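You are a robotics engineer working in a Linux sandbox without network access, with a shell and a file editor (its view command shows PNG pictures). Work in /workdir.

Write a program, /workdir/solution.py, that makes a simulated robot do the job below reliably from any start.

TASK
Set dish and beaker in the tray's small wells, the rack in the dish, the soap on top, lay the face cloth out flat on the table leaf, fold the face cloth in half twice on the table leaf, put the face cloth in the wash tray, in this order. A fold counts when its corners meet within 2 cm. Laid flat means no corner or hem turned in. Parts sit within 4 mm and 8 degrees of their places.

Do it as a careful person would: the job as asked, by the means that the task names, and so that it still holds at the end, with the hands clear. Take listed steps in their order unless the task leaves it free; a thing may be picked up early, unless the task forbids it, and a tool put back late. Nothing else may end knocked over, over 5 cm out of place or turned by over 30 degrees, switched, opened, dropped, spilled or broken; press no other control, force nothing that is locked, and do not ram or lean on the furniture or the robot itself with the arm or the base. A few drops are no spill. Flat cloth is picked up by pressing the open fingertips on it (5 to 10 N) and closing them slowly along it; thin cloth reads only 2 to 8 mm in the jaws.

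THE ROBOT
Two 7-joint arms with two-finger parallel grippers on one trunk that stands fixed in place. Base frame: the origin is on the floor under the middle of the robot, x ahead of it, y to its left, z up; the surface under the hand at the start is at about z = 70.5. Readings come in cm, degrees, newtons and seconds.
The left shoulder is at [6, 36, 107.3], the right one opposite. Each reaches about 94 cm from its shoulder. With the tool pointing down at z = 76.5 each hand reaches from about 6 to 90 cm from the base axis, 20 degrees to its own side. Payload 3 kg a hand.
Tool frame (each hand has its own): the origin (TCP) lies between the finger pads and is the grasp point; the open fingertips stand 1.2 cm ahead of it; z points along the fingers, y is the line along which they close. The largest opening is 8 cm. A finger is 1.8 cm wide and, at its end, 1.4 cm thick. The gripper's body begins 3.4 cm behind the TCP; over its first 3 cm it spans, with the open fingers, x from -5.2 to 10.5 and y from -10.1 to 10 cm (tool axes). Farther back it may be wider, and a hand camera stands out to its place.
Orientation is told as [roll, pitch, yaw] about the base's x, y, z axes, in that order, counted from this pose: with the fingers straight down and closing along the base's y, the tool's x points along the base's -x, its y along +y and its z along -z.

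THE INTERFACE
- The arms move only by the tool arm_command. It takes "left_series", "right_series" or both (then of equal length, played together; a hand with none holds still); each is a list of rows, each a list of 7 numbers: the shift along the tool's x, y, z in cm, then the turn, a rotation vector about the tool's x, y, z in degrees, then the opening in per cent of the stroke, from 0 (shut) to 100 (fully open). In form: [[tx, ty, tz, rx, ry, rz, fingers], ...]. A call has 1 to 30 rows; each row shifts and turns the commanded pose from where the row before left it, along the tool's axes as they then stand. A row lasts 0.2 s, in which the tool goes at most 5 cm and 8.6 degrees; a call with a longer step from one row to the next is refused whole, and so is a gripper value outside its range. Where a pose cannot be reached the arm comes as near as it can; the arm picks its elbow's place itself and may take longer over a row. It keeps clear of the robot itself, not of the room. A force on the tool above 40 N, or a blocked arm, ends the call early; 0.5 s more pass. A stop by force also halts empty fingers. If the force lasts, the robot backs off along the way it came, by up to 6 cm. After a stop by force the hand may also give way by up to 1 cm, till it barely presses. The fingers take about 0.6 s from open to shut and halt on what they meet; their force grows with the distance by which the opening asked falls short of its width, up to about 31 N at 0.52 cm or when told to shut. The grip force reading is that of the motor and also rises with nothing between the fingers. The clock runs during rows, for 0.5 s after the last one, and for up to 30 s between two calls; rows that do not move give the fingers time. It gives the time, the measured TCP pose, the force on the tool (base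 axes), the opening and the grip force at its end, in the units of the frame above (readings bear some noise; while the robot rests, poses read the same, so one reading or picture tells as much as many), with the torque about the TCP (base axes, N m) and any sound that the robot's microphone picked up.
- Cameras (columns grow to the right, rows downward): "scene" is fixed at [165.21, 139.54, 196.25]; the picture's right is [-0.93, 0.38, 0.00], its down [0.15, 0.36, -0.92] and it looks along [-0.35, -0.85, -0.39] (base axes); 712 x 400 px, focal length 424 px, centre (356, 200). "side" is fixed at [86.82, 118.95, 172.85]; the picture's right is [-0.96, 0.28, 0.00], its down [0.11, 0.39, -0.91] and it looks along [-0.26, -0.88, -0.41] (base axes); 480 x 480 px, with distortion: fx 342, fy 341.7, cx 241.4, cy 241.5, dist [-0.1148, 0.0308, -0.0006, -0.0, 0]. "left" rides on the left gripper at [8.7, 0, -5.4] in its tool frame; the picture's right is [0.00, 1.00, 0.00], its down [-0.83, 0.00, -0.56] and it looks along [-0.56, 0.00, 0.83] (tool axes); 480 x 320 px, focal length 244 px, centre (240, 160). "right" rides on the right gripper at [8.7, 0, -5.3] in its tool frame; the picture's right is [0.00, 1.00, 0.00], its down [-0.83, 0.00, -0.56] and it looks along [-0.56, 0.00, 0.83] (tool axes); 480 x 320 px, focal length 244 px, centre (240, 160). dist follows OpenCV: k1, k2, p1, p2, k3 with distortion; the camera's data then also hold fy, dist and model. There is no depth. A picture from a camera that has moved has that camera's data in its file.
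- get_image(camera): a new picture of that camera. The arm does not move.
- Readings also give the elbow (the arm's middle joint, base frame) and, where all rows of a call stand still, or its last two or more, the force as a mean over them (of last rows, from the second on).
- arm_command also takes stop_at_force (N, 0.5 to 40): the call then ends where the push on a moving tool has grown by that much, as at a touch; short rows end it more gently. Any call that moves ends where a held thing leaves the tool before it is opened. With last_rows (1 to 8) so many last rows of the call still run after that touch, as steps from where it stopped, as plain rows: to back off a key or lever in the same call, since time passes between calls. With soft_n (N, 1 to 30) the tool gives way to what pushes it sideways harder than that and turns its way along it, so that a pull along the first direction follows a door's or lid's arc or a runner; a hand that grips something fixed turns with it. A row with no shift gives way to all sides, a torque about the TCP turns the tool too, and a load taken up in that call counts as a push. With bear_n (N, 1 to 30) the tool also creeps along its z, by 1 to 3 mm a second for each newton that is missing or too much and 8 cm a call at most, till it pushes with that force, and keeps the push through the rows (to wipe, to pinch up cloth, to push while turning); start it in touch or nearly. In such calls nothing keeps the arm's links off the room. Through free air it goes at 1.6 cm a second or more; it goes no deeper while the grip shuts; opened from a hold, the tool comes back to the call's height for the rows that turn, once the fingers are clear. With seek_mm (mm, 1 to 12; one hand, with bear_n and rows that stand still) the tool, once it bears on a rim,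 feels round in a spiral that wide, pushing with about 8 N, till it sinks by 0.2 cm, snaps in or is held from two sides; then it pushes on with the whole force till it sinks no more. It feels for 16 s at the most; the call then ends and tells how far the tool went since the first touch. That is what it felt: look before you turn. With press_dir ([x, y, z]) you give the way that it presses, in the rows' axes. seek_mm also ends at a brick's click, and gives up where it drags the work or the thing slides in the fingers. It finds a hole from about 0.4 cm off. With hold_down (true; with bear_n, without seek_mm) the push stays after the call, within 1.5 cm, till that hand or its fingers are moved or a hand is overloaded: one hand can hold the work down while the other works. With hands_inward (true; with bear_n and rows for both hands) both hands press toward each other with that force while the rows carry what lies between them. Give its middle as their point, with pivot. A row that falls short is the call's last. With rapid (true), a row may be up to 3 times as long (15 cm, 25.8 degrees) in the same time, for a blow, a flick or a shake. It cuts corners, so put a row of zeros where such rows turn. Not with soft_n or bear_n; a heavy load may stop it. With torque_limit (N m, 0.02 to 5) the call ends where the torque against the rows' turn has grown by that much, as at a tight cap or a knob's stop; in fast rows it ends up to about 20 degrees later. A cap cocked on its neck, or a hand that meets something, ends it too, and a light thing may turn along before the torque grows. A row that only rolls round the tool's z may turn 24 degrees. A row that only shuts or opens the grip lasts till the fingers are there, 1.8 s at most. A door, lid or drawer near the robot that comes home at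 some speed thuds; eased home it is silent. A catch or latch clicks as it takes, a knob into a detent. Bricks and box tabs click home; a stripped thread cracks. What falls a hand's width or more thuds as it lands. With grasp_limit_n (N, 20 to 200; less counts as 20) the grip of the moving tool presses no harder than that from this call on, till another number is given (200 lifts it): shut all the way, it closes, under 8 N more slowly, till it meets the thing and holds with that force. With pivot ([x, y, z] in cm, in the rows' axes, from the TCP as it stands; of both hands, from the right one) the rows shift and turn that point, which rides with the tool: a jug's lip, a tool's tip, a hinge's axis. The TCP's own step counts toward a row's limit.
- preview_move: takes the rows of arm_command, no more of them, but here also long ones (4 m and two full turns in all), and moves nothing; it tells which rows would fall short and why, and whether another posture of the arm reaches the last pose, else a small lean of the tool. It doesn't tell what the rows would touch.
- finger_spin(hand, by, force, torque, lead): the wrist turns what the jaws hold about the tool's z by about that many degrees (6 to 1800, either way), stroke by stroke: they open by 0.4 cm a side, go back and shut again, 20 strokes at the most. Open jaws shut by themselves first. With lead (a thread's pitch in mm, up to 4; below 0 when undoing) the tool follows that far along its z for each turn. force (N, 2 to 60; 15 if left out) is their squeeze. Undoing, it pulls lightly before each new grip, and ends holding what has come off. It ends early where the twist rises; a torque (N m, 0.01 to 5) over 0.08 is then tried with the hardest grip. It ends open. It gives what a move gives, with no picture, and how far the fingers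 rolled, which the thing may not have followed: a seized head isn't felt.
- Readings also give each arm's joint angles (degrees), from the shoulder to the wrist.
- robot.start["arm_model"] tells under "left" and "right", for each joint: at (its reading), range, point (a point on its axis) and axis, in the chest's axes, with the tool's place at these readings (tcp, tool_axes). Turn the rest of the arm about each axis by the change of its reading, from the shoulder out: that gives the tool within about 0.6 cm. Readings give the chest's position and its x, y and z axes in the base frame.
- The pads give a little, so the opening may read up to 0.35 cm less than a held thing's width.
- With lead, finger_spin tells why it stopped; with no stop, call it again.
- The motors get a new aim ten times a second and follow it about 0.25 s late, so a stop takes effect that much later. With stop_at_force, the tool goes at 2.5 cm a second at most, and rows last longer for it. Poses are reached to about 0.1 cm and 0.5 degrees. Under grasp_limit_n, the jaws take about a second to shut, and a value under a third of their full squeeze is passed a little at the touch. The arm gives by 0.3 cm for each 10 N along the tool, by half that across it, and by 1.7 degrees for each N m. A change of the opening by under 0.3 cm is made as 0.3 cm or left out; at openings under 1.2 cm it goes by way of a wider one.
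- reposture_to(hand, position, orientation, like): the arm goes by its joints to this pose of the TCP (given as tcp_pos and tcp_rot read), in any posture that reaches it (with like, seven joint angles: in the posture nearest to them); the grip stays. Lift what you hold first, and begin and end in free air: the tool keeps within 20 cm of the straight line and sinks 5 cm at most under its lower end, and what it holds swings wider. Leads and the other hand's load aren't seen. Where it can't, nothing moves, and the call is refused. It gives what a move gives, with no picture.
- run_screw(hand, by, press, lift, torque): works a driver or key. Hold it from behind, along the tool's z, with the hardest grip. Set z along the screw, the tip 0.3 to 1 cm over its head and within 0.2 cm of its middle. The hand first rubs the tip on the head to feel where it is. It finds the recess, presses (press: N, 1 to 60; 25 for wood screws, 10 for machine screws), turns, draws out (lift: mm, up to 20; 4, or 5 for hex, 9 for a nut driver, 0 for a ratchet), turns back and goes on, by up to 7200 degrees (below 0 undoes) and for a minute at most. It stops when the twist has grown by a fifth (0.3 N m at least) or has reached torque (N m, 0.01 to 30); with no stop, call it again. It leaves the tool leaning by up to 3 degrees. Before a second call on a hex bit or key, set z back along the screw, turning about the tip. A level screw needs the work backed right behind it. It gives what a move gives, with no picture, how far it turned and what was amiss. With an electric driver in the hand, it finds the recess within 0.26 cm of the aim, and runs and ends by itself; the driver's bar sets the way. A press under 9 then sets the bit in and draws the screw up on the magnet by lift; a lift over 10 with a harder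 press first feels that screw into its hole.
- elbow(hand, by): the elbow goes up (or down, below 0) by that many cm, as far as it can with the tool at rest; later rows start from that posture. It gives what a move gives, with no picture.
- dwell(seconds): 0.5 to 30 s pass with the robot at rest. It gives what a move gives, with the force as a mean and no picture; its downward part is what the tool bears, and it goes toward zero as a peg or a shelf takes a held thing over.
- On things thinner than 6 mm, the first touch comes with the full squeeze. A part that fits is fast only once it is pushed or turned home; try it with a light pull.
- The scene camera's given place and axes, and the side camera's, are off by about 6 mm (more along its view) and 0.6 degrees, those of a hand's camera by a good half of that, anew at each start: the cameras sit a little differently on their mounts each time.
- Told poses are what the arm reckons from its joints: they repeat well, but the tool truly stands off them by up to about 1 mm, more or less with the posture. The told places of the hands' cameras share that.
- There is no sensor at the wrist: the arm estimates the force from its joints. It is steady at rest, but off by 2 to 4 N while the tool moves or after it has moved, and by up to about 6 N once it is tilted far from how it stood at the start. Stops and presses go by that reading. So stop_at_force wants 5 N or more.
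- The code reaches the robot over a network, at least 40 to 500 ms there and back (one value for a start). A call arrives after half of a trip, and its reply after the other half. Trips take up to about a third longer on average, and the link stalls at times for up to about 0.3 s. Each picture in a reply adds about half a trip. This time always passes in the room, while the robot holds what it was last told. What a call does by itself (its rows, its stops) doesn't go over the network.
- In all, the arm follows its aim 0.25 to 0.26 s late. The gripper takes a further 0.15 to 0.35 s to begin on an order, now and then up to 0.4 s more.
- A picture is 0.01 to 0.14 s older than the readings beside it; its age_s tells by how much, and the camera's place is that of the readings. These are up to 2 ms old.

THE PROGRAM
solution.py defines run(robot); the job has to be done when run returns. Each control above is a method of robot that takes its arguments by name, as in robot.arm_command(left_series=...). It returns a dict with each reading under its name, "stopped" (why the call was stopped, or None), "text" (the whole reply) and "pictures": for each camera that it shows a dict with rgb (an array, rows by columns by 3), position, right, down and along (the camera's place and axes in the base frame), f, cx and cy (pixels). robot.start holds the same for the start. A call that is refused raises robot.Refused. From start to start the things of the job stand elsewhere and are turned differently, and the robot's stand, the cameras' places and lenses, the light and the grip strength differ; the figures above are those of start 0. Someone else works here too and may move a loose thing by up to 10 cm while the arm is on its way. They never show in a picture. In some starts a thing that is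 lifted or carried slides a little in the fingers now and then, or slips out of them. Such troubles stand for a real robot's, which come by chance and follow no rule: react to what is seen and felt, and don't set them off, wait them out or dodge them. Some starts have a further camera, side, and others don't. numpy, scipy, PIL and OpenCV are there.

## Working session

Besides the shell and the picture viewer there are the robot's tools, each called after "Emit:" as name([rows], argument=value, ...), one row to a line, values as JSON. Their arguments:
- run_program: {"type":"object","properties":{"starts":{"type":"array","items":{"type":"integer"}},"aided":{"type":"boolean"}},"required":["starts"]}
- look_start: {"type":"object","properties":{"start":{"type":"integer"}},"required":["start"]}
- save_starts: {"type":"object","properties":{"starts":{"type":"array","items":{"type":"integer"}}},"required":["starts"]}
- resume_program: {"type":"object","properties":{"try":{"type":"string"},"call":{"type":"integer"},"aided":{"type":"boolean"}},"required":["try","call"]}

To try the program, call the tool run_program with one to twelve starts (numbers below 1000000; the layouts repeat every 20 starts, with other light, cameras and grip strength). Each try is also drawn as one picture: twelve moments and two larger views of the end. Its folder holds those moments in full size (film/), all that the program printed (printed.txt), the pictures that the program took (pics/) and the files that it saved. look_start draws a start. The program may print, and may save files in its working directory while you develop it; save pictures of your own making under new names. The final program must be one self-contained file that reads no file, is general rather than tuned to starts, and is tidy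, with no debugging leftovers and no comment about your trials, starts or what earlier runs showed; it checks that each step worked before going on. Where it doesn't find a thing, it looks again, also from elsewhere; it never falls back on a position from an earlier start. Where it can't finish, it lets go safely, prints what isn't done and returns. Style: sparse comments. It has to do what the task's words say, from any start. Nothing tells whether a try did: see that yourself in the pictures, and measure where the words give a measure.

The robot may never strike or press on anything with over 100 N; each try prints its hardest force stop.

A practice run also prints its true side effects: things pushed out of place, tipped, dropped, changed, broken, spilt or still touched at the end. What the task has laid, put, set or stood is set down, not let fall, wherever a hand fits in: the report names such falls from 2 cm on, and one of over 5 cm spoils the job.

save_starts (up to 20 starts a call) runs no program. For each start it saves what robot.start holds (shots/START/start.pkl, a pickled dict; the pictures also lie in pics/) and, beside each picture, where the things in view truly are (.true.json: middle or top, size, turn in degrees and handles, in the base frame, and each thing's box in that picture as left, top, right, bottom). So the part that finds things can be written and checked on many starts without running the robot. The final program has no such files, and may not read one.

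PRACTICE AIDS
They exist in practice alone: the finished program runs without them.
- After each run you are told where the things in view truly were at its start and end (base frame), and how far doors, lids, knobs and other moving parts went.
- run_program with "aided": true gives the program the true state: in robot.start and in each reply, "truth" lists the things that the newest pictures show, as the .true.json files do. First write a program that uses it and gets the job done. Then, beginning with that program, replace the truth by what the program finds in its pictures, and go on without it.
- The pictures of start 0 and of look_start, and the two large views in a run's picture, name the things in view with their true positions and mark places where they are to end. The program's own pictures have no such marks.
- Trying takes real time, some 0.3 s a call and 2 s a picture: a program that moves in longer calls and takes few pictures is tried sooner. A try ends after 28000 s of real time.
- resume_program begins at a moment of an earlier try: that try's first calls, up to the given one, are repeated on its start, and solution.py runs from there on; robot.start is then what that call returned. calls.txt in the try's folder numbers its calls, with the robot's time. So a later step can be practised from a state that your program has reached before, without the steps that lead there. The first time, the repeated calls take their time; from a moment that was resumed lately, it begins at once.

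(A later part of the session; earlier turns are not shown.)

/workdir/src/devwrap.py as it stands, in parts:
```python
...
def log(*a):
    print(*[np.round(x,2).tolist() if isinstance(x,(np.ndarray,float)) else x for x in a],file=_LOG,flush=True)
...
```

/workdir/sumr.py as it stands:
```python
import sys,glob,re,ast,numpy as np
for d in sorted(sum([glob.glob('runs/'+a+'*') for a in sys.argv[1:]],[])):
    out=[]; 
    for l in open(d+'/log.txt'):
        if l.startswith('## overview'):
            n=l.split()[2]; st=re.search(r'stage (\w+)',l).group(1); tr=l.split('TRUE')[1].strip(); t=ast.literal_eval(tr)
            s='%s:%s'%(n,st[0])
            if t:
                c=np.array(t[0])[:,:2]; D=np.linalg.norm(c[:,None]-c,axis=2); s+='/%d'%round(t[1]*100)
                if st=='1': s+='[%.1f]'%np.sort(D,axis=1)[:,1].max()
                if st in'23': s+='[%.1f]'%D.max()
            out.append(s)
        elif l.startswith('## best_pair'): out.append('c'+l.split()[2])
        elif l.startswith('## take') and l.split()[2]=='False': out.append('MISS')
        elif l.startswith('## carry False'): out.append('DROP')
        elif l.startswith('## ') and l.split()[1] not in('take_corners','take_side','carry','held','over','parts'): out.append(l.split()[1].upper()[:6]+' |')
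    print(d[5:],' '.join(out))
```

Emit:
run_program(starts=[26,27,29,31,32,34,35,36,37,38,44,53], aided=true)

```text
start 26: the program ran to its end; ended at 812 s after 406 calls; force stops 0; side effects: none; picture: runs/039_start26/film.png
truly, at the start (base frame, cm): soap dish middle [73.8, 13.3, 71.7], turned 90.0 degrees; soap rack middle [63.4, -8.8, 71.3], turned 149.0 degrees; bar of soap middle [65.9, 11.4, 71.6], turned -69.0 degrees; beaker middle [60.2, 21.6, 74.5], turned -88.0 degrees; face cloth middle [52.6, 9.3, 72.4], its own corners [[49.5, 19.5, 70.8], [44.9, 9.6, 70.8], [54.5, -4.8, 70.8], [55.0, 20.6, 72.5]], 34% lying open; table leaf top [60.5, -9.5, 70.5], turned -90.0 degrees; wash tray top [55.5, 36.5, 71.1], turned -90.0 degrees; wash tray middle [59.5, 36.5, 71.5], turned -90.0 degrees; cotton wipe middle [89.0, -13.3, 70.7], its own corners [[84.9, -18.3, 70.6], [91.4, -18.9, 70.8], [93.1, -8.2, 70.6], [86.5, -7.6, 70.7]], 100% lying open; cotton wipe middle [92.6, -25.3, 72.6], its own corners [[93.1, -29.5, 72.4], [96.3, -23.8, 72.4], [96.4, -23.5, 72.6], [93.2, -29.3, 72.7]], 57% lying open; cotton wipe middle [92.2, -25.1, 72.1], its own corners [[91.7, -20.9, 72.1], [88.5, -26.6, 72.0], [88.5, -26.9, 72.2], [91.6, -21.1, 72.4]], 57% lying open; cotton wipe middle [92.5, -25.4, 71.5], its own corners [[93.1, -29.6, 71.4], [96.3, -23.8, 71.3], [96.3, -23.6, 71.6], [93.2, -29.4, 71.6]], 57% lying open; cotton wipe middle [92.2, -25.2, 71.0], its own corners [[91.7, -21.0, 70.9], [88.5, -26.8, 70.8], [88.4, -27.0, 71.1], [91.6, -21.2, 71.1]], 57% lying open; cotton wipe middle [91.9, -34.8, 73.1], its own corners [[91.9, -39.0, 72.9], [95.7, -33.7, 72.9], [95.9, -33.5, 73.2], [92.1, -38.8, 73.2]], 57% lying open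; cotton wipe middle [91.6, -34.6, 72.6], its own corners [[91.6, -30.4, 72.6], [87.8, -35.7, 72.4], [87.6, -36.0, 72.7], [91.5, -30.6, 72.9]], 58% lying open; cotton wipe middle [87.0, -42.5, 73.1], its own corners [[86.8, -46.7, 72.9], [90.9, -41.5, 72.9], [91.0, -41.3, 73.4], [87.0, -46.5, 73.2]], 58% lying open
truly, at the end (base frame, cm): soap dish middle [69.9, 40.5, 72.3], turned 90.0 degrees; soap rack middle [69.9, 40.6, 73.1], turned 90.0 degrees; bar of soap middle [70.2, 40.5, 75.0], turned -90.0 degrees; beaker middle [69.9, 30.7, 75.1], turned -81.0 degrees; face cloth middle [55.4, 36.8, 72.4], its own corners [[48.0, 29.6, 73.1], [48.4, 29.7, 72.0], [47.8, 30.0, 71.6], [47.5, 31.0, 73.3]], 25% lying open; table leaf top [60.5, -9.5, 70.5], turned -90.0 degrees; wash tray top [55.5, 36.5, 71.1], turned -90.0 degrees; wash tray middle [59.5, 36.5, 71.5], turned -90.0 degrees
done 811.9 3997

start 27: the program ran to its end; ended at 2058 s after 985 calls; force stops 0; side effects: none; picture: runs/039_start27/film.png
truly, at the start (base frame, cm): soap dish middle [74.1, 12.9, 71.7], turned -83.0 degrees; soap rack middle [68.9, -9.9, 71.3], turned 80.0 degrees; bar of soap middle [66.0, 1.8, 71.6], turned -69.0 degrees; beaker middle [64.3, 11.8, 74.5], turned -82.0 degrees; face cloth middle [52.6, 4.3, 72.4], its own corners [[49.5, 14.5, 70.8], [44.9, 4.6, 70.8], [54.5, -9.8, 70.8], [55.0, 15.6, 72.5]], 34% lying open; table leaf top [60.5, -14.5, 70.5], turned -90.0 degrees; wash tray top [55.5, 31.5, 71.1], turned -90.0 degrees; wash tray middle [59.5, 31.5, 71.5], turned -90.0 degrees; cotton wipe middle [89.0, -18.3, 70.7], its own corners [[84.9, -23.3, 70.6], [91.4, -23.9, 70.8], [93.1, -13.2, 70.6], [86.5, -12.6, 70.7]],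 100% lying open; cotton wipe middle [92.6, -30.3, 72.6], its own corners [[93.1, -34.5, 72.4], [96.3, -28.8, 72.4], [96.4, -28.5, 72.6], [93.2, -34.3, 72.7]], 57% lying open; cotton wipe middle [92.2, -30.1, 72.1], its own corners [[91.7, -25.9, 72.1], [88.5, -31.6, 72.0], [88.5, -31.9, 72.2], [91.6, -26.1, 72.4]], 57% lying open; cotton wipe middle [92.5, -30.4, 71.5], its own corners [[93.1, -34.6, 71.4], [96.3, -28.8, 71.3], [96.3, -28.6, 71.6], [93.2, -34.4, 71.6]], 57% lying open; cotton wipe middle [92.2, -30.2, 71.0], its own corners [[91.7, -26.0, 70.9], [88.5, -31.8, 70.8], [88.4, -32.0, 71.1], [91.6, -26.2, 71.1]], 57% lying open
truly, at the end (base frame, cm): soap dish middle [69.9, 35.5, 72.3], turned -90.0 degrees; soap rack middle [69.9, 35.5, 73.1], turned -90.0 degrees; bar of soap middle [69.9, 35.6, 75.0], turned -90.0 degrees; beaker middle [69.9, 25.8, 75.1], turned -85.0 degrees; face cloth middle [55.3, 31.4, 72.5], its own corners [[48.3, 23.9, 72.5], [48.2, 25.3, 73.2], [48.1, 24.9, 71.4], [48.5, 24.1, 71.9]], 24% lying open; table leaf top [60.5, -14.5, 70.5], turned -90.0 degrees; wash tray top [55.5, 31.5, 71.1], turned -90.0 degrees; wash tray middle [59.5, 31.5, 71.5], turned -90.0 degrees
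FAILED the face cloth could not be folded and stowed 2057.7 9233

start 29: the program ran to its end; ended at 812 s after 428 calls; force stops 0; side effects: none; picture: runs/039_start29/film.png
truly, at the start (base frame, cm): soap dish middle [74.5, 3.1, 71.7], turned -87.0 degrees; soap rack middle [71.1, -10.3, 71.3], turned -92.0 degrees; bar of soap middle [64.7, -27.7, 71.6], turned 164.0 degrees; beaker middle [65.5, -0.6, 74.5], turned -108.0 degrees; face cloth middle [52.0, -9.5, 72.3], its own corners [[46.8, 2.7, 70.8], [44.0, -9.1, 70.9], [53.6, -23.3, 70.8], [56.1, 2.4, 70.9]], 36% lying open; table leaf top [60.5, -24.5, 70.5], turned -90.0 degrees; wash tray top [55.5, 21.5, 71.1], turned -90.0 degrees; wash tray middle [59.5, 21.5, 71.5], turned -90.0 degrees
truly, at the end (base frame, cm): soap dish middle [69.9, 25.5, 72.3], turned -90.0 degrees; soap rack middle [69.9, 25.5, 73.1], turned 90.0 degrees; bar of soap middle [69.9, 25.5, 75.0], turned -90.0 degrees; beaker middle [69.8, 15.7, 75.1], turned -115.0 degrees; face cloth middle [55.5, 21.6, 72.4], its own corners [[48.4, 14.0, 73.2], [48.9, 14.1, 72.2], [48.7, 14.4, 71.6], [48.3, 15.4, 73.3]], 26% lying open; table leaf top [60.5, -24.5, 70.5], turned -90.0 degrees; wash tray top [55.5, 21.5, 71.1], turned -90.0 degrees; wash tray middle [59.5, 21.5, 71.5], turned -90.0 degrees
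find soap [75.4 -5.9 70.5] 0 0
done 811.9 3421

start 31: the program ran to its end; ended at 1830 s after 804 calls; force stops 0; side effects: none; picture: runs/039_start31/film.png
truly, at the start (base frame, cm): soap dish middle [64.5, -1.3, 71.7], turned -90.0 degrees; soap rack middle [60.9, -14.7, 71.3], turned 82.0 degrees; bar of soap middle [53.6, -23.8, 71.6], turned 100.0 degrees; beaker middle [57.1, -5.5, 74.5], turned 86.0 degrees; face cloth middle [42.6, -10.7, 72.4], its own corners [[39.5, -0.5, 70.8], [34.9, -10.4, 70.8], [44.5, -24.8, 70.8], [45.0, 0.6, 72.5]], 34% lying open; table leaf top [50.5, -29.5, 70.5], turned -90.0 degrees; wash tray top [45.5, 16.5, 71.1], turned -90.0 degrees; wash tray middle [49.5, 16.5, 71.5], turned -90.0 degrees; cotton wipe middle [79.0, -33.3, 70.7], its own corners [[74.9, -38.3, 70.6], [81.4, -39.0, 70.8], [83.0, -28.3, 70.6], [76.5, -27.6, 70.7]], 100% lying open; cotton wipe middle [82.6, -45.3, 72.6], its own corners [[83.0, -49.6, 72.4], [86.3, -43.8, 72.4], [86.4, -43.5, 72.6], [83.2, -49.3, 72.7]], 57% lying open; cotton wipe middle [82.2, -45.1, 72.1], its own corners [[81.7, -40.9, 72.1], [78.5, -46.7, 72.0], [78.4, -46.9, 72.2], [81.6, -41.1, 72.4]], 57% lying open; cotton wipe middle [82.5, -45.4, 71.5], its own corners [[83.1, -49.6, 71.4], [86.2, -43.8, 71.3], [86.3, -43.6, 71.6], [83.2, -49.4, 71.6]], 57% lying open; cotton wipe middle [82.2, -45.2, 71.0], its own corners [[81.7, -41.0, 70.9], [78.5, -46.8, 70.8], [78.4, -47.0, 71.1], [81.6, -41.2, 71.1]], 57% lying open
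truly, at the end (base frame, cm): soap dish middle [59.9, 20.5, 72.3], turned -90.0 degrees; soap rack middle [60.0, 20.5, 73.1], turned 90.0 degrees; bar of soap middle [60.0, 20.6, 75.0], turned -90.0 degrees; beaker middle [60.0, 10.8, 75.1], turned 94.0 degrees; face cloth middle [45.3, 16.8, 72.4], its own corners [[37.9, 9.6, 71.8], [37.9, 10.3, 71.4], [37.8, 10.9, 73.2], [38.1, 9.3, 72.3]], 26% lying open; table leaf top [50.5, -29.5, 70.5], turned -90.0 degrees; wash tray top [45.5, 16.5, 71.1], turned -90.0 degrees; wash tray middle [49.5, 16.5, 71.5], turned -90.0 degrees
done 1828.6 7497

start 32: the program ran to its end; ended at 1017 s after 494 calls; force stops 0; side effects: none; picture: runs/039_start32/film.png
truly, at the start (base frame, cm): soap dish middle [69.7, 15.2, 71.7], turned 97.0 degrees; soap rack middle [54.2, -9.8, 71.3], turned 21.0 degrees; bar of soap middle [59.2, 11.3, 71.6], turned -90.0 degrees; beaker middle [58.2, 20.2, 74.5], turned -99.0 degrees; face cloth middle [47.0, 12.6, 72.5], its own corners [[42.6, 24.5, 70.8], [39.2, 12.7, 71.0], [49.7, -1.9, 70.8], [47.7, 22.9, 71.1]], 34% lying open; table leaf top [55.5, -9.5, 70.5], turned -90.0 degrees; wash tray top [50.5, 36.5, 71.1], turned -90.0 degrees; wash tray middle [54.5, 36.5, 71.5], turned -90.0 degrees; cotton wipe middle [84.0, -13.3, 70.7], its own corners [[79.9, -18.3, 70.6], [86.4, -18.9, 70.8], [88.1, -8.2, 70.6], [81.5, -7.6, 70.7]], 100% lying open; cotton wipe middle [87.6, -25.3, 72.6], its own corners [[88.1, -29.5, 72.4], [91.3, -23.8, 72.4], [91.4, -23.5, 72.6], [88.2, -29.3, 72.7]], 57% lying open; cotton wipe middle [87.2, -25.1, 72.1], its own corners [[86.7, -20.9, 72.1], [83.5, -26.6, 72.0], [83.5, -26.9, 72.2], [86.6, -21.1, 72.4]],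 57% lying open; cotton wipe middle [87.5, -25.4, 71.5], its own corners [[88.1, -29.6, 71.4], [91.3, -23.8, 71.3], [91.3, -23.6, 71.6], [88.2, -29.4, 71.6]], 57% lying open; cotton wipe middle [87.2, -25.2, 71.0], its own corners [[86.7, -21.0, 70.9], [83.5, -26.8, 70.8], [83.4, -27.0, 71.1], [86.6, -21.2, 71.1]], 57% lying open
truly, at the end (base frame, cm): soap dish middle [64.9, 40.5, 72.3], turned 90.0 degrees; soap rack middle [64.9, 40.5, 73.1], turned 90.0 degrees; bar of soap middle [64.9, 40.6, 75.0], turned -90.0 degrees; beaker middle [64.9, 30.8, 75.1], turned -105.0 degrees; face cloth middle [50.5, 36.7, 72.4], its own corners [[43.6, 29.3, 72.2], [43.3, 29.0, 72.8], [43.2, 30.4, 73.4], [43.7, 29.7, 71.5]], 26% lying open; table leaf top [55.5, -9.5, 70.5], turned -90.0 degrees; wash tray top [50.5, 36.5, 71.1], turned -90.0 degrees; wash tray middle [54.5, 36.5, 71.5], turned -90.0 degrees
find dish [70.6 10.3 70.5] 100 0
done 1016.4 4974

start 34: the program ran to its end; ended at 700 s after 432 calls; force stops 0; side effects: none; picture: runs/039_start34/film.png
truly, at the start (base frame, cm): soap dish middle [59.4, 19.8, 71.7], turned -93.0 degrees; soap rack middle [61.3, 4.8, 71.3], turned -71.0 degrees; bar of soap middle [52.0, 3.2, 71.6], turned -102.0 degrees; beaker middle [49.9, 18.7, 74.5], turned -73.0 degrees; face cloth middle [35.4, 5.5, 72.5], its own corners [[30.0, 17.6, 70.8], [27.6, 6.6, 70.9], [41.9, -8.5, 70.8], [34.7, 14.8, 73.7]], 35% lying open; table leaf top [45.5, -9.5, 70.5], turned -90.0 degrees; wash tray top [40.5, 36.5, 71.1], turned -90.0 degrees; wash tray middle [44.5, 36.5, 71.5], turned -90.0 degrees; cotton wipe middle [74.0, -13.3, 70.7], its own corners [[69.9, -18.3, 70.6], [76.4, -18.9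, 70.8], [78.1, -8.2, 70.6], [71.5, -7.6, 70.7]], 100% lying open
truly, at the end (base frame, cm): soap dish middle [54.9, 40.7, 72.3], turned 90.0 degrees; soap rack middle [54.9, 40.8, 73.1], turned -90.0 degrees; bar of soap middle [54.9, 40.8, 75.0], turned -90.0 degrees; beaker middle [55.0, 30.9, 75.1], turned -124.0 degrees; face cloth middle [40.5, 37.8, 72.5], its own corners [[33.1, 30.1, 72.9], [33.8, 31.3, 72.0], [33.4, 31.3, 71.5], [32.9, 31.3, 73.2]], 26% lying open; table leaf top [45.5, -9.5, 70.5], turned -90.0 degrees; wash tray top [40.5, 36.6, 71.1], turned -90.0 degrees; wash tray middle [44.5, 36.6, 71.5], turned -90.0 degrees
find beaker [50.9 12.8 70.5] -6 0
find dish [40.4 32.3 71.1] 90 0
find dish [44.9 29.5 71.9] 57 9
find beaker [34.9 40.4 71.1] 3 0
done 699.3 2802

start 35: the program ran to its end; ended at 2005 s after 1012 calls; force stops 2, the hardest at 40 N; side effects: none; picture: runs/039_start35/film.png
truly, at the start (base frame, cm): soap dish middle [58.6, -0.4, 71.7], turned -90.0 degrees; soap rack middle [51.9, -11.9, 71.3], turned -145.0 degrees; bar of soap middle [46.8, -29.6, 71.6], turned -32.0 degrees; beaker middle [49.5, 0.1, 74.5], turned -99.0 degrees; face cloth middle [38.1, -7.1, 72.3], its own corners [[34.3, 2.1, 70.8], [29.9, -9.1, 71.0], [42.4, -21.5, 70.8], [42.7, 5.2, 73.5]], 38% lying open; table leaf top [45.5, -29.5, 70.5], turned -90.0 degrees; wash tray top [40.5, 16.5, 71.1], turned -90.0 degrees; wash tray middle [44.5, 16.5, 71.5], turned -90.0 degrees; cotton wipe middle [74.0, -33.3, 70.7], its own corners [[69.9, -38.3, 70.6], [76.4, -38.9, 70.8], [78.1, -28.2, 70.6], [71.5, -27.6, 70.7]], 100% lying open; cotton wipe middle [77.6, -45.3, 72.6], its own corners [[78.1, -49.5, 72.4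], [81.3, -43.8, 72.4], [81.4, -43.5, 72.6], [78.2, -49.3, 72.7]], 57% lying open; cotton wipe middle [77.2, -45.1, 72.1], its own corners [[76.7, -40.9, 72.1], [73.5, -46.6, 72.0], [73.5, -46.9, 72.2], [76.6, -41.1, 72.4]], 57% lying open; cotton wipe middle [77.5, -45.4, 71.5], its own corners [[78.1, -49.6, 71.4], [81.3, -43.8, 71.3], [81.3, -43.6, 71.6], [78.2, -49.4, 71.6]], 57% lying open; cotton wipe middle [77.2, -45.2, 71.0], its own corners [[76.7, -41.0, 70.9], [73.5, -46.8, 70.8], [73.4, -47.0, 71.1], [76.6, -41.2, 71.1]], 57% lying open; cotton wipe middle [76.9, -54.8, 73.1], its own corners [[76.9, -59.0, 72.9], [80.7, -53.7, 72.9], [80.9, -53.5, 73.2], [77.1, -58.8, 73.2]], 57% lying open; cotton wipe middle [76.6, -54.6, 72.6], its own corners [[76.6, -50.4, 72.6], [72.8, -55.7, 72.4], [72.6, -56.0, 72.7], [76.5, -50.6, 72.9]], 58% lying open; cotton wipe middle [76.9, -54.9, 72.0], its own corners [[76.9, -59.1, 71.8], [80.8, -53.8, 71.8], [80.9, -53.6, 72.1], [77.1, -58.9, 72.1]], 57% lying open
truly, at the end (base frame, cm): soap dish middle [55.0, 20.6, 72.3], turned -90.0 degrees; soap rack middle [54.9, 20.6, 73.1], turned -90.0 degrees; bar of soap middle [55.0, 20.6, 75.0], turned 90.0 degrees; beaker middle [54.9, 10.7, 75.1], turned -96.0 degrees; face cloth middle [40.3, 16.9, 72.4], its own corners [[33.3, 9.4, 72.7], [32.8, 10.7, 73.2], [33.1, 9.9, 71.5], [33.2, 9.9, 72.0]], 25% lying open; table leaf top [45.5, -29.5, 70.5], turned -90.0 degrees; wash tray top [40.5, 16.5, 71.1], turned -90.0 degrees; wash tray middle [44.5, 16.5, 71.5], turned -90.0 degrees
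find dish [58.4 -0.4 70.5] 89 0
find dish [59.7 -5.9 70.5] 90 0
find dish [59.7 -5.9 70.5] 90 0
done 2004.3 8931

start 36: the program ran to its end; ended at 1273 s after 698 calls; force stops 0; side effects: none; picture: runs/039_start36/film.png
truly, at the start (base frame, cm): soap dish middle [63.8, 8.6, 71.7], turned -84.0 degrees; soap rack middle [58.2, -10.7, 71.3], turned 25.0 degrees; bar of soap middle [55.5, 0.0, 71.6], turned -90.0 degrees; beaker middle [55.6, 10.5, 74.5], turned -99.0 degrees; face cloth middle [40.7, 2.2, 72.4], its own corners [[35.5, 14.7, 70.8], [32.6, 2.7, 71.0], [46.1, -7.8, 70.8], [38.6, 13.4, 73.6]], 37% lying open; table leaf top [50.5, -19.5, 70.5], turned -90.0 degrees; wash tray top [45.5, 26.5, 71.1], turned -90.0 degrees; wash tray middle [49.5, 26.5, 71.5], turned -90.0 degrees; cotton wipe middle [79.0, -23.3, 70.7], its own corners [[74.9, -28.3, 70.6], [81.4, -29.0, 70.8], [83.0, -18.3, 70.6], [76.5, -17.6, 70.7]], 100% lying open; cotton wipe middle [82.6, -35.3, 72.6], its own corners [[83.0, -39.6, 72.4], [86.3, -33.8, 72.4], [86.4, -33.5, 72.6], [83.2, -39.3, 72.7]], 57% lying open; cotton wipe middle [82.2, -35.1, 72.1], its own corners [[81.7, -30.9, 72.1], [78.5, -36.7, 72.0], [78.4, -36.9, 72.2], [81.6, -31.1, 72.4]], 57% lying open; cotton wipe middle [82.5, -35.4, 71.5], its own corners [[83.1, -39.6, 71.4], [86.2, -33.8, 71.3], [86.3, -33.6, 71.6], [83.2, -39.4, 71.6]], 57% lying open; cotton wipe middle [82.2, -35.2, 71.0], its own corners [[81.7, -31.0, 70.9], [78.5, -36.8, 70.8], [78.4, -37.0, 71.1], [81.6, -31.2, 71.1]], 57% lying open; small drawer middle [84.2, -36.2, 71.9], turned -119.0 degrees; cotton wipe middle [81.9, -44.8, 73.1], its own corners [[81.9, -49.1, 72.9], [85.7, -43.7, 72.9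], [85.9, -43.5, 73.2], [82.1, -48.9, 73.2]], 57% lying open; cotton wipe middle [81.6, -44.6, 72.6], its own corners [[81.6, -40.4, 72.6], [77.7, -45.7, 72.4], [77.6, -46.0, 72.7], [81.5, -40.6, 72.9]], 58% lying open
truly, at the end (base frame, cm): soap dish middle [59.9, 30.5, 72.3], turned -90.0 degrees; soap rack middle [59.9, 30.4, 73.1], turned 90.0 degrees; bar of soap middle [59.8, 30.6, 75.0], turned -90.0 degrees; beaker middle [59.9, 20.7, 75.1], turned -103.0 degrees; face cloth middle [41.1, -15.6, 71.9], its own corners [[34.1, -23.9, 71.1], [34.5, -22.7, 70.8], [35.4, -22.3, 73.9], [34.4, -24.1, 72.2]], 27% lying open; table leaf top [50.5, -19.5, 70.5], turned -90.0 degrees; wash tray top [45.5, 26.5, 71.1], turned -90.0 degrees; wash tray middle [49.5, 26.5, 71.5], turned -90.0 degrees; cotton wipe middle [79.0, -23.3, 70.7], its own corners [[74.9, -28.3, 70.6], [81.4, -29.0, 70.8], [83.0, -18.3, 70.6], [76.5, -17.6, 70.7]], 100% lying open; cotton wipe middle [82.6, -35.3, 72.6], its own corners [[83.0, -39.6, 72.4], [86.3, -33.8, 72.4], [86.4, -33.5, 72.6], [83.2, -39.3, 72.7]], 57% lying open; cotton wipe middle [82.2, -35.1, 72.1], its own corners [[81.7, -30.9, 72.1], [78.5, -36.7, 72.0], [78.4, -36.9, 72.2], [81.6, -31.1, 72.4]], 57% lying open
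FAILED the face cloth could not be folded and stowed 1272.3 5857

start 37: the program ran to its end; ended at 753 s after 406 calls; force stops 0; side effects: none; picture: runs/039_start37/film.png
truly, at the start (base frame, cm): soap dish middle [63.6, 13.9, 71.7], turned -79.0 degrees; soap rack middle [55.4, -6.8, 71.3], turned -66.0 degrees; bar of soap middle [55.0, 10.8, 71.6], turned -87.0 degrees; beaker middle [53.4, 19.1, 74.5], turned -94.0 degrees; face cloth middle [39.9, 5.1, 72.4], its own corners [[37.0, 15.7, 70.8], [32.0, 6.1, 70.8], [43.0, -9.4, 70.8], [41.7, 15.4, 73.7]], 35% lying open; table leaf top [50.5, -9.5, 70.5], turned -90.0 degrees; wash tray top [45.5, 36.5, 71.1], turned -90.0 degrees; wash tray middle [49.5, 36.5, 71.5], turned -90.0 degrees; cotton wipe middle [79.0, -13.3, 70.7], its own corners [[74.9, -18.3, 70.6], [81.4, -18.9, 70.8], [83.1, -8.2, 70.6], [76.5, -7.6, 70.7]], 100% lying open; cotton wipe middle [82.6, -25.3, 72.6], its own corners [[83.1, -29.5, 72.4], [86.3, -23.8, 72.4], [86.4, -23.5, 72.6], [83.2, -29.3, 72.7]], 57% lying open; cotton wipe middle [82.2, -25.1, 72.1], its own corners [[81.7, -20.9, 72.1], [78.5, -26.6, 72.0], [78.5, -26.9, 72.2], [81.6, -21.1, 72.4]], 57% lying open; cotton wipe middle [82.5, -25.4, 71.5], its own corners [[83.1, -29.6, 71.4], [86.3, -23.8, 71.3], [86.3, -23.6, 71.6], [83.2, -29.4, 71.6]], 57% lying open; cotton wipe middle [82.2, -25.2, 71.0], its own corners [[81.7, -21.0, 70.9], [78.5, -26.8, 70.8], [78.4, -27.0, 71.1], [81.6, -21.2, 71.1]], 57% lying open; small drawer middle [84.2, -26.2, 71.9], turned -119.0 degrees; cotton wipe middle [81.9, -34.8, 73.1], its own corners [[81.9, -39.0, 72.9], [85.7, -33.7, 72.9], [85.9, -33.5, 73.2], [82.1, -38.8, 73.2]], 57% lying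 open; cotton wipe middle [81.6, -34.6, 72.6], its own corners [[81.6, -30.4, 72.6], [77.8, -35.7, 72.4], [77.6, -36.0, 72.7], [81.5, -30.6, 72.9]], 58% lying open
truly, at the end (base frame, cm): soap dish middle [59.8, 40.6, 72.3], turned -90.0 degrees; soap rack middle [59.8, 40.6, 73.1], turned -90.0 degrees; bar of soap middle [59.8, 40.7, 75.0], turned -90.0 degrees; beaker middle [59.8, 30.9, 75.1], turned -86.0 degrees; face cloth middle [45.6, 36.7, 72.4], its own corners [[38.5, 29.3, 72.4], [38.9, 29.0, 73.0], [39.5, 29.9, 73.6], [38.5, 29.7, 71.5]], 26% lying open; table leaf top [50.5, -9.5, 70.5], turned -90.0 degrees; wash tray top [45.4, 36.6, 71.1], turned -90.0 degrees; wash tray middle [49.4, 36.6, 71.5], turned -90.0 degrees
done 752.5 3477

start 38: the program ran to its end; ended at 786 s after 436 calls; force stops 0; side effects: none; picture: runs/039_start38/film.png
truly, at the start (base frame, cm): soap dish middle [71.0, 5.3, 71.7], turned 93.0 degrees; soap rack middle [66.1, -4.7, 71.3], turned -9.0 degrees; bar of soap middle [56.3, -18.1, 71.6], turned 59.0 degrees; beaker middle [60.2, 8.7, 74.5], turned -89.0 degrees; face cloth middle [46.1, 2.7, 72.4], its own corners [[40.5, 15.1, 70.8], [38.2, 3.2, 70.8], [48.8, -11.7, 70.8], [51.8, 14.0, 73.4]], 38% lying open; table leaf top [55.5, -19.5, 70.5], turned -90.0 degrees; wash tray top [50.5, 26.5, 71.1], turned -90.0 degrees; wash tray middle [54.5, 26.5, 71.5], turned -90.0 degrees
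truly, at the end (base frame, cm): soap dish middle [65.0, 30.5, 72.3], turned 90.0 degrees; soap rack middle [64.9, 30.5, 73.1], turned -90.0 degrees; bar of soap middle [65.1, 30.6, 75.0], turned 89.0 degrees; beaker middle [65.0, 20.8, 75.1], turned -84.0 degrees; face cloth middle [50.7, 26.8, 72.4], its own corners [[43.0, 19.5, 71.8], [43.2, 20.4, 71.4], [44.1, 20.8, 73.2], [43.0, 19.2, 72.7]], 26% lying open; table leaf top [55.5, -19.5, 70.5], turned -90.0 degrees; wash tray top [50.6, 26.5, 71.1], turned -90.0 degrees; wash tray middle [54.6, 26.5, 71.5], turned -90.0 degrees
done 786.1 3743

start 44: the program ran to its end; ended at 2590 s after 1184 calls; force stops 8, the hardest at 40 N; side effects: none; picture: runs/039_start44/film.png
truly, at the start (base frame, cm): soap dish middle [69.0, -5.7, 71.7], turned -103.0 degrees; soap rack middle [66.1, -28.9, 71.3], turned 17.0 degrees; bar of soap middle [60.0, -15.1, 71.6], turned -104.0 degrees; beaker middle [56.9, 0.9, 74.5], turned -102.0 degrees; face cloth middle [45.9, -8.1, 72.9], its own corners [[41.3, 4.0, 70.8], [39.1, -6.8, 70.8], [49.2, -21.7, 70.8], [44.8, 1.6, 75.7]], 27% lying open; table leaf top [55.5, -29.5, 70.5], turned -90.0 degrees; wash tray top [50.5, 16.5, 71.1], turned -90.0 degrees; wash tray middle [54.5, 16.5, 71.5], turned -90.0 degrees
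truly, at the end (base frame, cm): soap dish middle [65.0, 20.5, 72.3], turned -90.0 degrees; soap rack middle [65.0, 20.6, 73.1], turned -90.0 degrees; bar of soap middle [64.9, 20.6, 75.0], turned -90.0 degrees; beaker middle [64.9, 10.7, 75.1], turned -106.0 degrees; face cloth middle [54.4, -13.8, 70.9], its own corners [[39.8, -28.4, 71.5], [46.0, -2.5, 70.9], [67.9, 1.6, 71.5], [69.2, -28.1, 70.8]], 93% lying open; table leaf top [55.5, -29.5, 70.5], turned -90.0 degrees; wash tray top [50.5, 16.5, 71.1], turned -90.0 degrees; wash tray middle [54.5, 16.5, 71.5], turned -90.0 degrees; cotton wipe middle [84.0, -33.3, 70.7], its own corners [[79.9, -38.3, 70.6], [86.4, -39.0, 70.8], [88.0, -28.3, 70.6], [81.5, -27.6, 70.7]], 100% lying open
FAILED the face cloth could not be laid flat 2589.9 11323

start 53: the program ran to its end; ended at 774 s after 438 calls; force stops 2, the hardest at 46 N; side effects: none; picture: runs/039_start53/film.png
truly, at the start (base frame, cm): soap dish middle [59.4, -0.6, 71.7], turned -80.0 degrees; soap rack middle [43.1, -28.0, 71.3], turned -179.0 degrees; bar of soap middle [55.2, -10.6, 71.6], turned -14.0 degrees; beaker middle [47.3, -0.5, 74.5], turned -101.0 degrees; face cloth middle [35.7, -7.6, 72.5], its own corners [[32.5, 2.8, 70.8], [27.8, -7.3, 71.0], [39.8, -22.0, 70.8], [36.3, 2.9, 70.8]], 35% lying open; table leaf top [45.5, -29.5, 70.5], turned -90.0 degrees; wash tray top [40.5, 16.5, 71.1], turned -90.0 degrees; wash tray middle [44.5, 16.5, 71.5], turned -90.0 degrees; cotton wipe middle [74.0, -33.3, 70.7], its own corners [[69.9, -38.3, 70.6], [76.4, -38.9, 70.8], [78.1, -28.2, 70.6], [71.5, -27.6, 70.7]], 100% lying open; cotton wipe middle [77.6, -45.3, 72.6], its own corners [[78.1,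 -49.5, 72.4], [81.3, -43.8, 72.4], [81.4, -43.5, 72.6], [78.2, -49.3, 72.7]], 57% lying open; cotton wipe middle [77.2, -45.1, 72.1], its own corners [[76.7, -40.9, 72.1], [73.5, -46.6, 72.0], [73.5, -46.9, 72.2], [76.6, -41.1, 72.4]], 57% lying open; cotton wipe middle [77.5, -45.4, 71.5], its own corners [[78.1, -49.6, 71.4], [81.3, -43.8, 71.3], [81.3, -43.6, 71.6], [78.2, -49.4, 71.6]], 57% lying open; cotton wipe middle [77.2, -45.2, 71.0], its own corners [[76.7, -41.0, 70.9], [73.5, -46.8, 70.8], [73.4, -47.0, 71.1], [76.6, -41.2, 71.1]], 57% lying open; cotton wipe middle [76.9, -54.8, 73.1], its own corners [[76.9, -59.0, 72.9], [80.7, -53.7, 72.9], [80.9, -53.5, 73.2], [77.1, -58.8, 73.2]], 57% lying open; small drawer middle [79.2, -46.2, 71.9], turned -119.0 degrees; cotton wipe middle [76.6, -54.7, 71.5], its own corners [[76.6, -50.4, 71.4], [72.7, -55.8, 71.3], [72.6, -56.0, 71.6], [76.4, -50.7, 71.7]], 58% lying open
truly, at the end (base frame, cm): soap dish middle [55.0, 20.5, 72.3], turned -90.0 degrees; soap rack middle [55.1, 20.4, 73.1], turned -90.0 degrees; bar of soap middle [55.0, 20.5, 75.0], turned -90.0 degrees; beaker middle [55.0, 10.7, 75.1], turned -101.0 degrees; face cloth middle [40.2, 17.0, 72.4], its own corners [[33.1, 9.9, 71.5], [33.7, 10.3, 73.4], [33.4, 9.3, 73.2], [33.4, 9.7, 72.1]], 25% lying open; table leaf top [45.5, -29.5, 70.5], turned -90.0 degrees; wash tray top [40.5, 16.5, 71.1], turned -90.0 degrees; wash tray middle [44.5, 16.5, 71.5], turned -90.0 degrees
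done 774.1 3883
```

```bash
cd /workdir && sed -i "s/elif l.startswith('## ') and l.split()\[1\] not in('take_corners','take_side','carry','held','over','parts'): out.append(l.split()\[1\].upper()\[:6\]+' |')/elif l.startswith('## ') and l.split()[1] not in('take_corners','take_side','carry','held','over','parts'): out.append({'pull':'P','lay':'L','shake_out':'SH','fold_once':'F1','fold_again':'F2','stow':'ST'}.get(l.split()[1],l.split()[1]))/; s/s='%s:%s'%(n,st\[0\])/s=(n+':' if V else '')+st[0].replace('N','')/; s/^for d in sorted(sum(\[glob.glob('runs\/'+a+'\*') for a in sys.argv\[1:\]\]/V='-n' in sys.argv\nfor d in sorted(sum([glob.glob('runs\/'+a+'*') for a in sys.argv[1:]]/; s/out.append('c'+l.split()\[2\])/out.extend(['c'+l.split()[2]]*V)/" sumr.py && python3 sumr.py 039 | sed 's/ \//,/g'
```

```text
039_start26,34 P,50 L 0/98 F1 1/52[1.4] F2 2/26[1.2] spoil 2/26[1.2] SH,49 P,50 P,50 L,49 DROP SH,49 P,41 L,82 L 0/97 F1 1/51[0.9] F2,26,26 SH,49 P,53 L 0/98 F1 1/51[1.2] F2 2/26[1.3] ST 3/25[1.6]
039_start27,34 P,49 L 0/97 F1 1/51[0.9] F2,26,26 SH,46 L,46 P,46 P,46 SH,31 P,32 P,32 L 0/98 F1 1/52[1.1] F2 2/27[1.6] ST 3/26[1.3] spoil 3/26[1.3] SH,24 P,24 P,24 SH,47 P,47 P,47 L,67 L 0/96 F1 1/51[1.3] F2,26,26 SH,44 P,46 L,38 P,37 SH,42 P,46 MISS L,46 P,37 SH,46 L,48 SH,36 P,41 L,52 SH,45 P,47 L,63 DROP P,65 L 0/97 F1 1/51[1.2] F2,37,37 P,36 L,38 P,44 P,39 L,47 P,54 L 0/99 F1 1/51[1.3] F2 2/28[1.5] ST,24
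039_start29,36 L 0/97 F1 1/52[1.7] spoil 1/52[1.7] SH,45 P,44 L,49 L,50 MISS L,50 L,50 SH,47 P,47 P,47 MISS SH,48 P,56 L 0/99 F1 1/52[0.9] F2 2/27[1.3] ST 3/26[1.4]
039_start31,34 P,49 L 0/97 F1 1/51[1.4] F2 2/28[0.9] ST 3/25[1.0] spoil 3/25[1.0] SH,59 P,48 P,47 L,61 SH,54 P,55 L,81 L,82 L,81 L,80 DROP L,70 MISS L,70 MISS L,70 MISS L,75 L 0/97 F1 1/52[1.0] MISS F2 1/51[1.0] MISS F2 1/51[0.9] F2,36,36 MISS P,36 P,35 SH,44 P,44 P,44 L,43 DROP SH,25 SH,59 DROP P,59 L,81 L 0/96 F1 1/52[2.0] MISS F2 1/51[1.8] F2,37,37 P,36 P,36 L,64 L 0/98 F1 1/51[1.1] F2 2/26[1.5] ST 3/26[1.6]
039_start32,36 P,46 P,66 L 0/98 F1 1/51[1.1] F2 2/26[1.0] spoil 2/26[1.0] MISS SH 2/27[1.4] SH,29 P,28 L,30 P,30 SH,40 P,40 P,42 L,30 SH,49 P,53 L 0/99 F1 1/52[0.7] F2,26,26 SH,22 SH,40 L 0/99 F1 1/51[1.4] F2 2/26[1.4] ST 3/26[1.4]
039_start34,35 P,50 MISS L,50 P,55 MISS L,57 P,67 L 0/97 F1 1/51[1.3] F2 2/27[1.7] spoil 2/27[1.7] SH,50 P,51 L,62 L 0/97 F1 1/51[1.3] F2 2/27[2.0] ST 3/26[1.4]
039_start35,39 P,54 L 0/97 F1 1/53[0.9] F2 2/28[1.6] ST 3/26[1.7] spoil 3/26[1.7] SH,46 P,39 P,38 DROP L,49 SH,40 P,41 P,43 L,41 SH,41 L,52 P,59 P,63 L,97 L 0/97 F1 1/51[1.0] F2,36,36 P,38 SH,51 MISS SH,52 MISS SH,53 SH,47 MISS L,46 L,50 P,78 L,91 L 0/98 F1 1/52[1.1] F2,25,25 SH,23 P,27 SH,28 SH,47 P,48 P,47 L,47 SH,40 P,42 P,42 SH,36 P,35 P,39 L,56 P,64 L,77 L,81 L,80 L 0/98 F1 1/51[0.6] F2 2/27[1.3] ST 3/25[1.4]
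039_start36,37 P,49 L,96 L 0/99 F1 1/52[1.8] F2,26,26 SH,30 P,32 MISS L,31 L,32 SH,51 P,48 P,55 L,79 L 0/96 F1 1/52[2.1] MISS F2 1/51[2.1] F2,38,38 P,37 L,90 L 0/98 F1 1/51[1.3] F2,37,37 P,37 P,38 L,92 L 0/97 F1 1/52[1.9] F2,38,38 P,37 P,38 MISS L,37 SH,46 P,51 L,69 L,92 L 0/98 F1 1/52[1.8] F2,27
039_start37,35 P,57 L 0/98 F1 1/51[1.6] spoil 1/51[1.6] SH,35 P,36 P,39 L,88 L 0/97 F1 1/52[1.3] F2,27,27 SH,33 P,32 P,36 L,45 P,48 L 0/97 F1 1/52[1.6] F2 2/27[1.3] ST 3/26[1.2]
039_start38,38 P,61 L 0/98 F1 1/51[0.9] F2 2/26[1.1] spoil 2/26[1.1] SH,43 P,41 P,41 L,49 P,51 MISS P,51 L,76 L 0/97 F1 1/51[1.2] F2,37,37 P,37 P,37 L,70 L 0/97 F1 1/52[1.9] F2 2/26[1.9] ST 3/26[1.9]
039_start44,27 P,39 P,45 MISS L,44 L 0/98 F1 1/52[1.3] F2,26,26 SH,49 SH,49 SH,48 L,47 P,47 P,47 SH,42 P,43 SH,51 P,50 P,50 L,84 L 0/97 F1 1/51[0.7] F2,24,24 SH,27 SH,38 MISS L,38 P,42 MISS L,42 SH,21 P,22 P,22 L,22 SH,32 P,36 P,43 L,93 L 0/96 F1 1/51[1.1] MISS F2 1/51[1.2] F2,27,27 SH,23 P,28 P,28 DROP L,28 P,32 L,26 SH,23 P,29 P,30 L,31 P,49 SH,40 SH,34 P,37 L,78 L,78 L,79 L,77 L,75 L,94 L,94 L,93 L,90 L
039_start53,35 P,47 P,54 L 0/98 F1 1/51[1.4] spoil 1/51[1.4] SH,33 P,33 P,33 L,44 P,47 P,48 L,54 SH,57 P,58 P,57 L,49 MISS SH,49 P,58 L 0/98 F1 1/51[1.1] F2 2/27[1.1] ST 3/25[1.0]
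```

```bash
cd /workdir && cat > f2.py <<'EOF'
import sys,glob,re,ast,numpy as np
r=lambda a:str(np.round(a,1).tolist()).replace(' ','')
rows=[]
for d in sorted(sum([glob.glob('runs/'+a+'*') for a in sys.argv[1:]],[])):
    L=open(d+'/log.txt').readlines(); idx=None
    T=lambda k:np.array(ast.literal_eval(L[k].split('TRUE')[1].strip())[0])
    for i,l in enumerate(L):
        if l.startswith('## overview') and 'stage 0' in l:
            c0=T(i); m=c0.mean(0); idx=sorted(range(4),key=lambda k:(np.degrees(np.arctan2(*(c0[k]-m)[1::-1]))-90)%360); flat=c0[idx]
        if l.startswith('## fold_again'):
            j=max(k for k in range(i) if L[k].startswith('## overview')); h=T(j)[idx]
            k=min(k for k in range(i,len(L)) if L[k].startswith('## overview')); q=T(k)[idx]; q=q-q[1]
            g=[x for x in range(j,i) if 'pinch-grip' in L[x]]
            P=[ast.literal_eval(re.search(r"\('r', (\[.*?\]), .*?\], ([\d.]+)\)",L[x]).group(1)) for x in g]; G=[float(re.search(r"\], ([\d.]+)\)",L[x]).group(1)) for x in g]
            mv=[x for x in range(j,i) if 'carry-move' in L[x]]; ge=re.search(r"\], ([\d.]+)\)",L[mv[0]]).group(1) if mv else '-'
            ov=[x for x in range(j,i) if L[x].startswith('## over ')]; o=np.array(ast.literal_eval(L[ov[0]][8:])[0])[idx] if ov else h
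            print(d[-2:],L[k].split()[2],'L%s R%s'%(r((h[3]-h[0])[:2]),r((h[2]-h[1])[:2])),'z%.1f'%(h[3,2]-70.8),'fin%.1f'%(h[0,1]-P[0][1]-G[0]/2),'g%.2f/%s'%(G[-1],ge),'lag%s'%r((o-o[1])[[3,0],1]),'in%s out%s'%(r(q[3,:2]),r(q[0])),'r'+re.search(r'ruck ([\d.]+)',L[k]).group(1),'a'+L[k].split()[4],re.search(r'stage (\w)',L[k]).group(1))
EOF
python3 f2.py 039 027
```

```text
20 n55 L[-0.4,-0.3] R[-0.1,-0.3] z1.3 fin0.4 g0.92/0.85 lag[8.0,9.2] in[0.2,-0.6] out[0.1,0.7,2.1] r0.8 a228 2
21 n75 L[0.2,-0.1] R[0.5,-0.6] z1.9 fin0.6 g0.87/0.83 lag[7.9,7.5] in[0.1,-1.0] out[-0.4,1.5,2.2] r4.3 a237 N
21 n127 L[-0.5,-0.4] R[0.9,-0.7] z1.2 fin0.5 g0.87/0.78 lag[8.7,9.5] in[0.2,-0.7] out[0.2,0.7,1.9] r0.8 a230 2
22 n49 L[0.2,0.3] R[1.0,-0.5] z1.4 fin-0.3 g0.77/0.74 lag[8.6,8.6] in[0.5,-0.7] out[-0.2,1.6,2.1] r2.8 a229 2
23 n52 L[0.2,-0.4] R[0.3,0.1] z1.1 fin0.8 g0.88/0.73 lag[8.7,10.1] in[0.5,-0.8] out[-0.2,0.8,1.8] r1.6 a229 2
24 n48 L[0.1,-0.5] R[1.0,-1.0] z1.4 fin0.5 g0.94/0.83 lag[7.8,8.9] in[-0.1,4.6] out[-0.2,7.3,2.6] r18.6 a225 N
25 n50 L[-0.4,-0.4] R[-0.3,-0.3] z1.3 fin0.3 g0.88/0.73 lag[8.5,9.6] in[-0.3,-0.5] out[0.0,0.6,2.4] r0.2 a226 2
28 n60 L[-0.2,-0.8] R[0.4,-0.4] z1.4 fin0.9 g0.86/0.77 lag[6.9,9.2] in[0.3,-0.9] out[-0.2,0.3,2.0] r0.0 a231 2
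30 n47 L[0.0,-0.5] R[0.2,-0.2] z1.3 fin0.5 g1.02/0.93 lag[7.1,9.8] in[0.7,-0.7] out[0.0,0.8,2.0] r1.7 a232 2
33 n52 L[-0.3,-0.6] R[-0.1,-0.2] z1.5 fin0.9 g0.81/0.72 lag[8.2,8.8] in[0.4,-0.5] out[0.1,1.4,2.2] r5.0 a231 N
39 n47 L[-0.8,-0.8] R[0.1,-0.6] z1.4 fin0.9 g0.86/0.82 lag[8.4,9.5] in[-0.2,-0.7] out[0.2,0.3,2.6] r0.0 a229 2
26 n43 L[-0.8,-1.1] R[0.0,-0.6] z1.1 fin0.7 g0.87/0.88 lag[4.8,5.8] in[0.1,-1.2] out[0.5,-0.4,2.1] r0.0 a228 2
26 n85 L[-0.6,-0.3] R[0.5,-0.7] z1.2 fin0.5 g0.85/0.42 lag[4.6,5.1] in[0.9,-1.4] out[0.7,2.4,3.7] r26.0 a227 N
26 n108 L[0.0,-0.5] R[1.0,-0.7] z1.1 fin0.4 g0.81/0.77 lag[4.6,6.1] in[0.4,-1.2] out[0.1,0.0,1.7] r0.0 a233 2
27 n47 L[-0.7,-0.6] R[0.0,-0.5] z1.2 fin0.3 g1.01/1.02 lag[5.2,6.3] in[-0.1,-0.8] out[0.2,0.5,3.0] r25.4 a224 N
27 n86 L[-0.4,-0.3] R[0.3,-1.1] z1.1 fin0.4 g0.91/0.86 lag[4.4,5.8] in[0.4,-1.6] out[0.6,-0.4,1.6] r0.0 a226 2
27 n128 L[-0.3,-0.4] R[0.5,-1.2] z1.4 fin0.5 g0.91/0.77 lag[4.4,5.7] in[0.7,-1.8] out[0.9,3.2,4.0] r25.2 a223 N
27 n203 L[-0.4,-1.1] R[0.0,-0.7] z0.9 fin0.3 g0.83/0.75 lag[3.9,22.8] in[1.3,0.4] out[-3.1,22.9,-0.1] r27.0 a310 N
27 n242 L[0.0,-0.6] R[0.6,-1.2] z1.7 fin0.5 g0.90/0.83 lag[4.4,5.9] in[0.4,-1.4] out[0.5,-0.1,1.8] r1.2 a231 2
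29 n100 L[-0.4,-0.5] R[0.5,-0.7] z0.9 fin0.3 g0.90/0.82 lag[4.7,6.3] in[-0.1,-1.0] out[-0.1,0.3,1.7] r0.0 a228 2
31 n48 L[-1.1,-0.8] R[0.3,-0.7] z1.1 fin0.5 g0.81/0.73 lag[5.2,6.3] in[-0.6,-0.6] out[0.0,0.1,2.0] r0.0 a228 2
31 n117 L[-0.5,-0.9] R[0.2,-0.6] z0.8 fin0.6 g0.54/- lag[28.9,29.8] in[-0.5,28.1] out[-0.1,29.0,0.2] r0.0 a433 1
31 n120 L[-0.4,-0.9] R[0.2,-0.6] z0.7 fin0.4 g0.49/- lag[28.1,29.0] in[-0.4,28.0] out[-0.1,28.8,0.2] r0.0 a431 1
31 n125 L[-0.3,-0.8] R[0.2,-0.6] z0.7 fin0.5 g0.65/0.46 lag[5.1,23.2] in[1.1,-0.9] out[-3.0,23.2,0.0] r27.9 a304 N
31 n174 L[-1.6,-1.2] R[0.4,-1.0] z0.9 fin0.6 g0.62/- lag[28.5,29.7] in[-1.0,27.8] out[0.4,29.0,-0.6] r0.0 a433 1
31 n179 L[-1.4,-1.2] R[0.5,-1.1] z0.9 fin0.6 g0.81/0.49 lag[5.3,23.0] in[1.0,-0.3] out[-3.7,23.0,0.3] r29.2 a312 N
31 n206 L[0.1,-0.5] R[0.4,-1.0] z2.0 fin0.6 g0.81/0.73 lag[5.1,6.0] in[0.6,-1.4] out[0.4,0.0,1.8] r0.9 a230 2
32 n51 L[-0.7,-0.9] R[0.2,-0.8] z1.3 fin0.5 g0.87/0.74 lag[4.8,6.0] in[-0.3,-1.0] out[0.1,-0.1,2.1] r0.0 a229 2
32 n103 L[-0.3,-0.4] R[0.2,-0.7] z0.8 fin0.3 g0.92/0.91 lag[4.8,6.0] in[-0.2,-0.8] out[0.4,6.4,2.5] r26.3 a221 N
32 n126 L[-0.3,-0.7] R[0.4,-1.3] z1.5 fin0.4 g0.99/0.88 lag[4.7,5.5] in[-0.3,-1.4] out[-0.3,-0.2,1.8] r0.3 a231 2
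34 n88 L[-0.2,-0.2] R[0.7,-1.1] z1.3 fin0.6 g0.84/0.69 lag[4.3,5.8] in[0.5,-1.6] out[0.6,-0.3,1.9] r0.7 a229 2
34 n115 L[0.0,-0.4] R[0.6,-1.2] z0.9 fin0.5 g0.84/0.69 lag[4.7,6.1] in[0.2,-2.0] out[0.0,-1.1,1.6] r0.0 a234 2
35 n59 L[-0.7,-0.5] R[-0.1,-0.5] z1.2 fin0.4 g0.78/0.74 lag[5.8,6.2] in[-1.5,-0.4] out[-1.1,0.8,2.1] r0.5 a235 2
35 n124 L[-0.5,-0.9] R[0.3,-0.5] z0.9 fin0.2 g0.68/0.65 lag[6.3,22.4] in[0.7,-0.2] out[-3.7,22.4,-0.3] r20.5 a305 N
35 n171 L[-0.5,-0.5] R[0.5,-1.0] z1.0 fin0.6 g0.84/0.78 lag[4.7,6.2] in[0.4,-2.1] out[1.2,2.1,4.1] r15.5 a216 N
35 n249 L[0.0,-0.6] R[0.1,-0.4] z1.2 fin0.5 g0.90/0.9 lag[5.2,6.5] in[0.1,-0.8] out[-0.3,0.4,1.8] r0.5 a230 2
36 n49 L[-1.7,-0.6] R[-0.1,-1.0] z0.0 fin0.5 g0.90/0.85 lag[4.9,5.6] in[-0.4,-1.3] out[0.7,0.4,2.6] r30.1 a232 N
36 n91 L[-1.5,-1.5] R[0.2,-1.0] z1.0 fin0.5 g0.57/- lag[28.4,29.9] in[-1.1,27.6] out[0.3,29.2,0.1] r0.0 a439 1
36 n96 L[-1.4,-1.6] R[0.1,-1.0] z1.1 fin0.6 g0.74/0.44 lag[3.6,23.1] in[0.8,0.6] out[-3.6,23.3,0.0] r38.4 a323 N
36 n120 L[-0.8,-1.0] R[0.5,-0.5] z1.2 fin0.4 g0.74/0.44 lag[4.7,23.8] in[1.3,-0.4] out[-4.0,23.8,-0.1] r32.5 a315 N
36 n147 L[-1.5,-1.2] R[0.4,-0.6] z1.1 fin0.3 g0.76/0.55 lag[4.2,23.2] in[1.3,0.6] out[-4.1,23.2,0.0] r34.4 a319 N
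36 n188 L[-1.6,-0.9] R[-0.4,-1.3] z1.6 fin0.5 g0.83/0.69 lag[4.0,5.7] in[-0.1,-1.4] out[0.9,0.4,3.1] r27.0 a233 N
37 n70 L[-1.0,-0.8] R[0.6,-1.2] z0.2 fin0.6 g0.88/0.88 lag[4.8,5.7] in[0.7,-1.6] out[1.4,-0.5,2.1] r16.9 a227 N
37 n105 L[-1.2,-1.1] R[0.3,-0.7] z1.0 fin0.5 g0.76/0.67 lag[4.6,5.9] in[0.5,-1.1] out[1.3,-0.3,2.0] r0.1 a228 2
38 n45 L[-0.7,-0.6] R[0.1,-0.5] z1.2 fin0.4 g1.07/1.07 lag[5.3,6.3] in[0.0,-0.8] out[0.2,0.3,1.9] r0.0 a227 2
38 n85 L[-0.6,-1.0] R[0.3,-0.6] z1.2 fin0.4 g0.77/0.43 lag[4.8,23.4] in[1.1,0.5] out[-2.7,23.4,0.0] r26.5 a309 N
38 n112 L[-1.7,-0.9] R[0.1,-1.4] z0.9 fin0.3 g0.94/0.81 lag[4.7,5.6] in[0.2,-1.5] out[1.5,-0.1,1.8] r1.1 a236 2
44 n52 L[-1.2,-0.6] R[0.4,-1.0] z1.2 fin0.4 g0.86/0.77 lag[4.7,5.6] in[0.7,-1.5] out[1.7,0.0,2.5] r22.0 a228 N
44 n109 L[-0.2,-0.3] R[-0.1,-0.7] z1.6 fin0.5 g0.86/0.7 lag[5.0,6.1] in[-0.8,0.2] out[-0.6,3.2,3.4] r24.5 a215 N
44 n167 L[0.1,-1.1] R[0.8,-0.7] z1.3 fin0.6 g0.50/- lag[28.7,29.8] in[0.2,27.6] out[0.4,28.8,0.0] r0.0 a432 1
44 n172 L[-0.2,-1.2] R[0.8,-0.7] z1.0 fin0.4 g0.74/0.63 lag[5.0,7.2] in[0.1,-0.1] out[0.0,2.2,4.1] r26.6 a228 N
53 n107 L[-0.9,-0.7] R[0.2,-0.5] z0.8 fin0.7 g0.95/0.82 lag[4.5,6.0] in[0.2,-1.1] out[0.9,-0.3,1.9] r0.0 a227 2
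```

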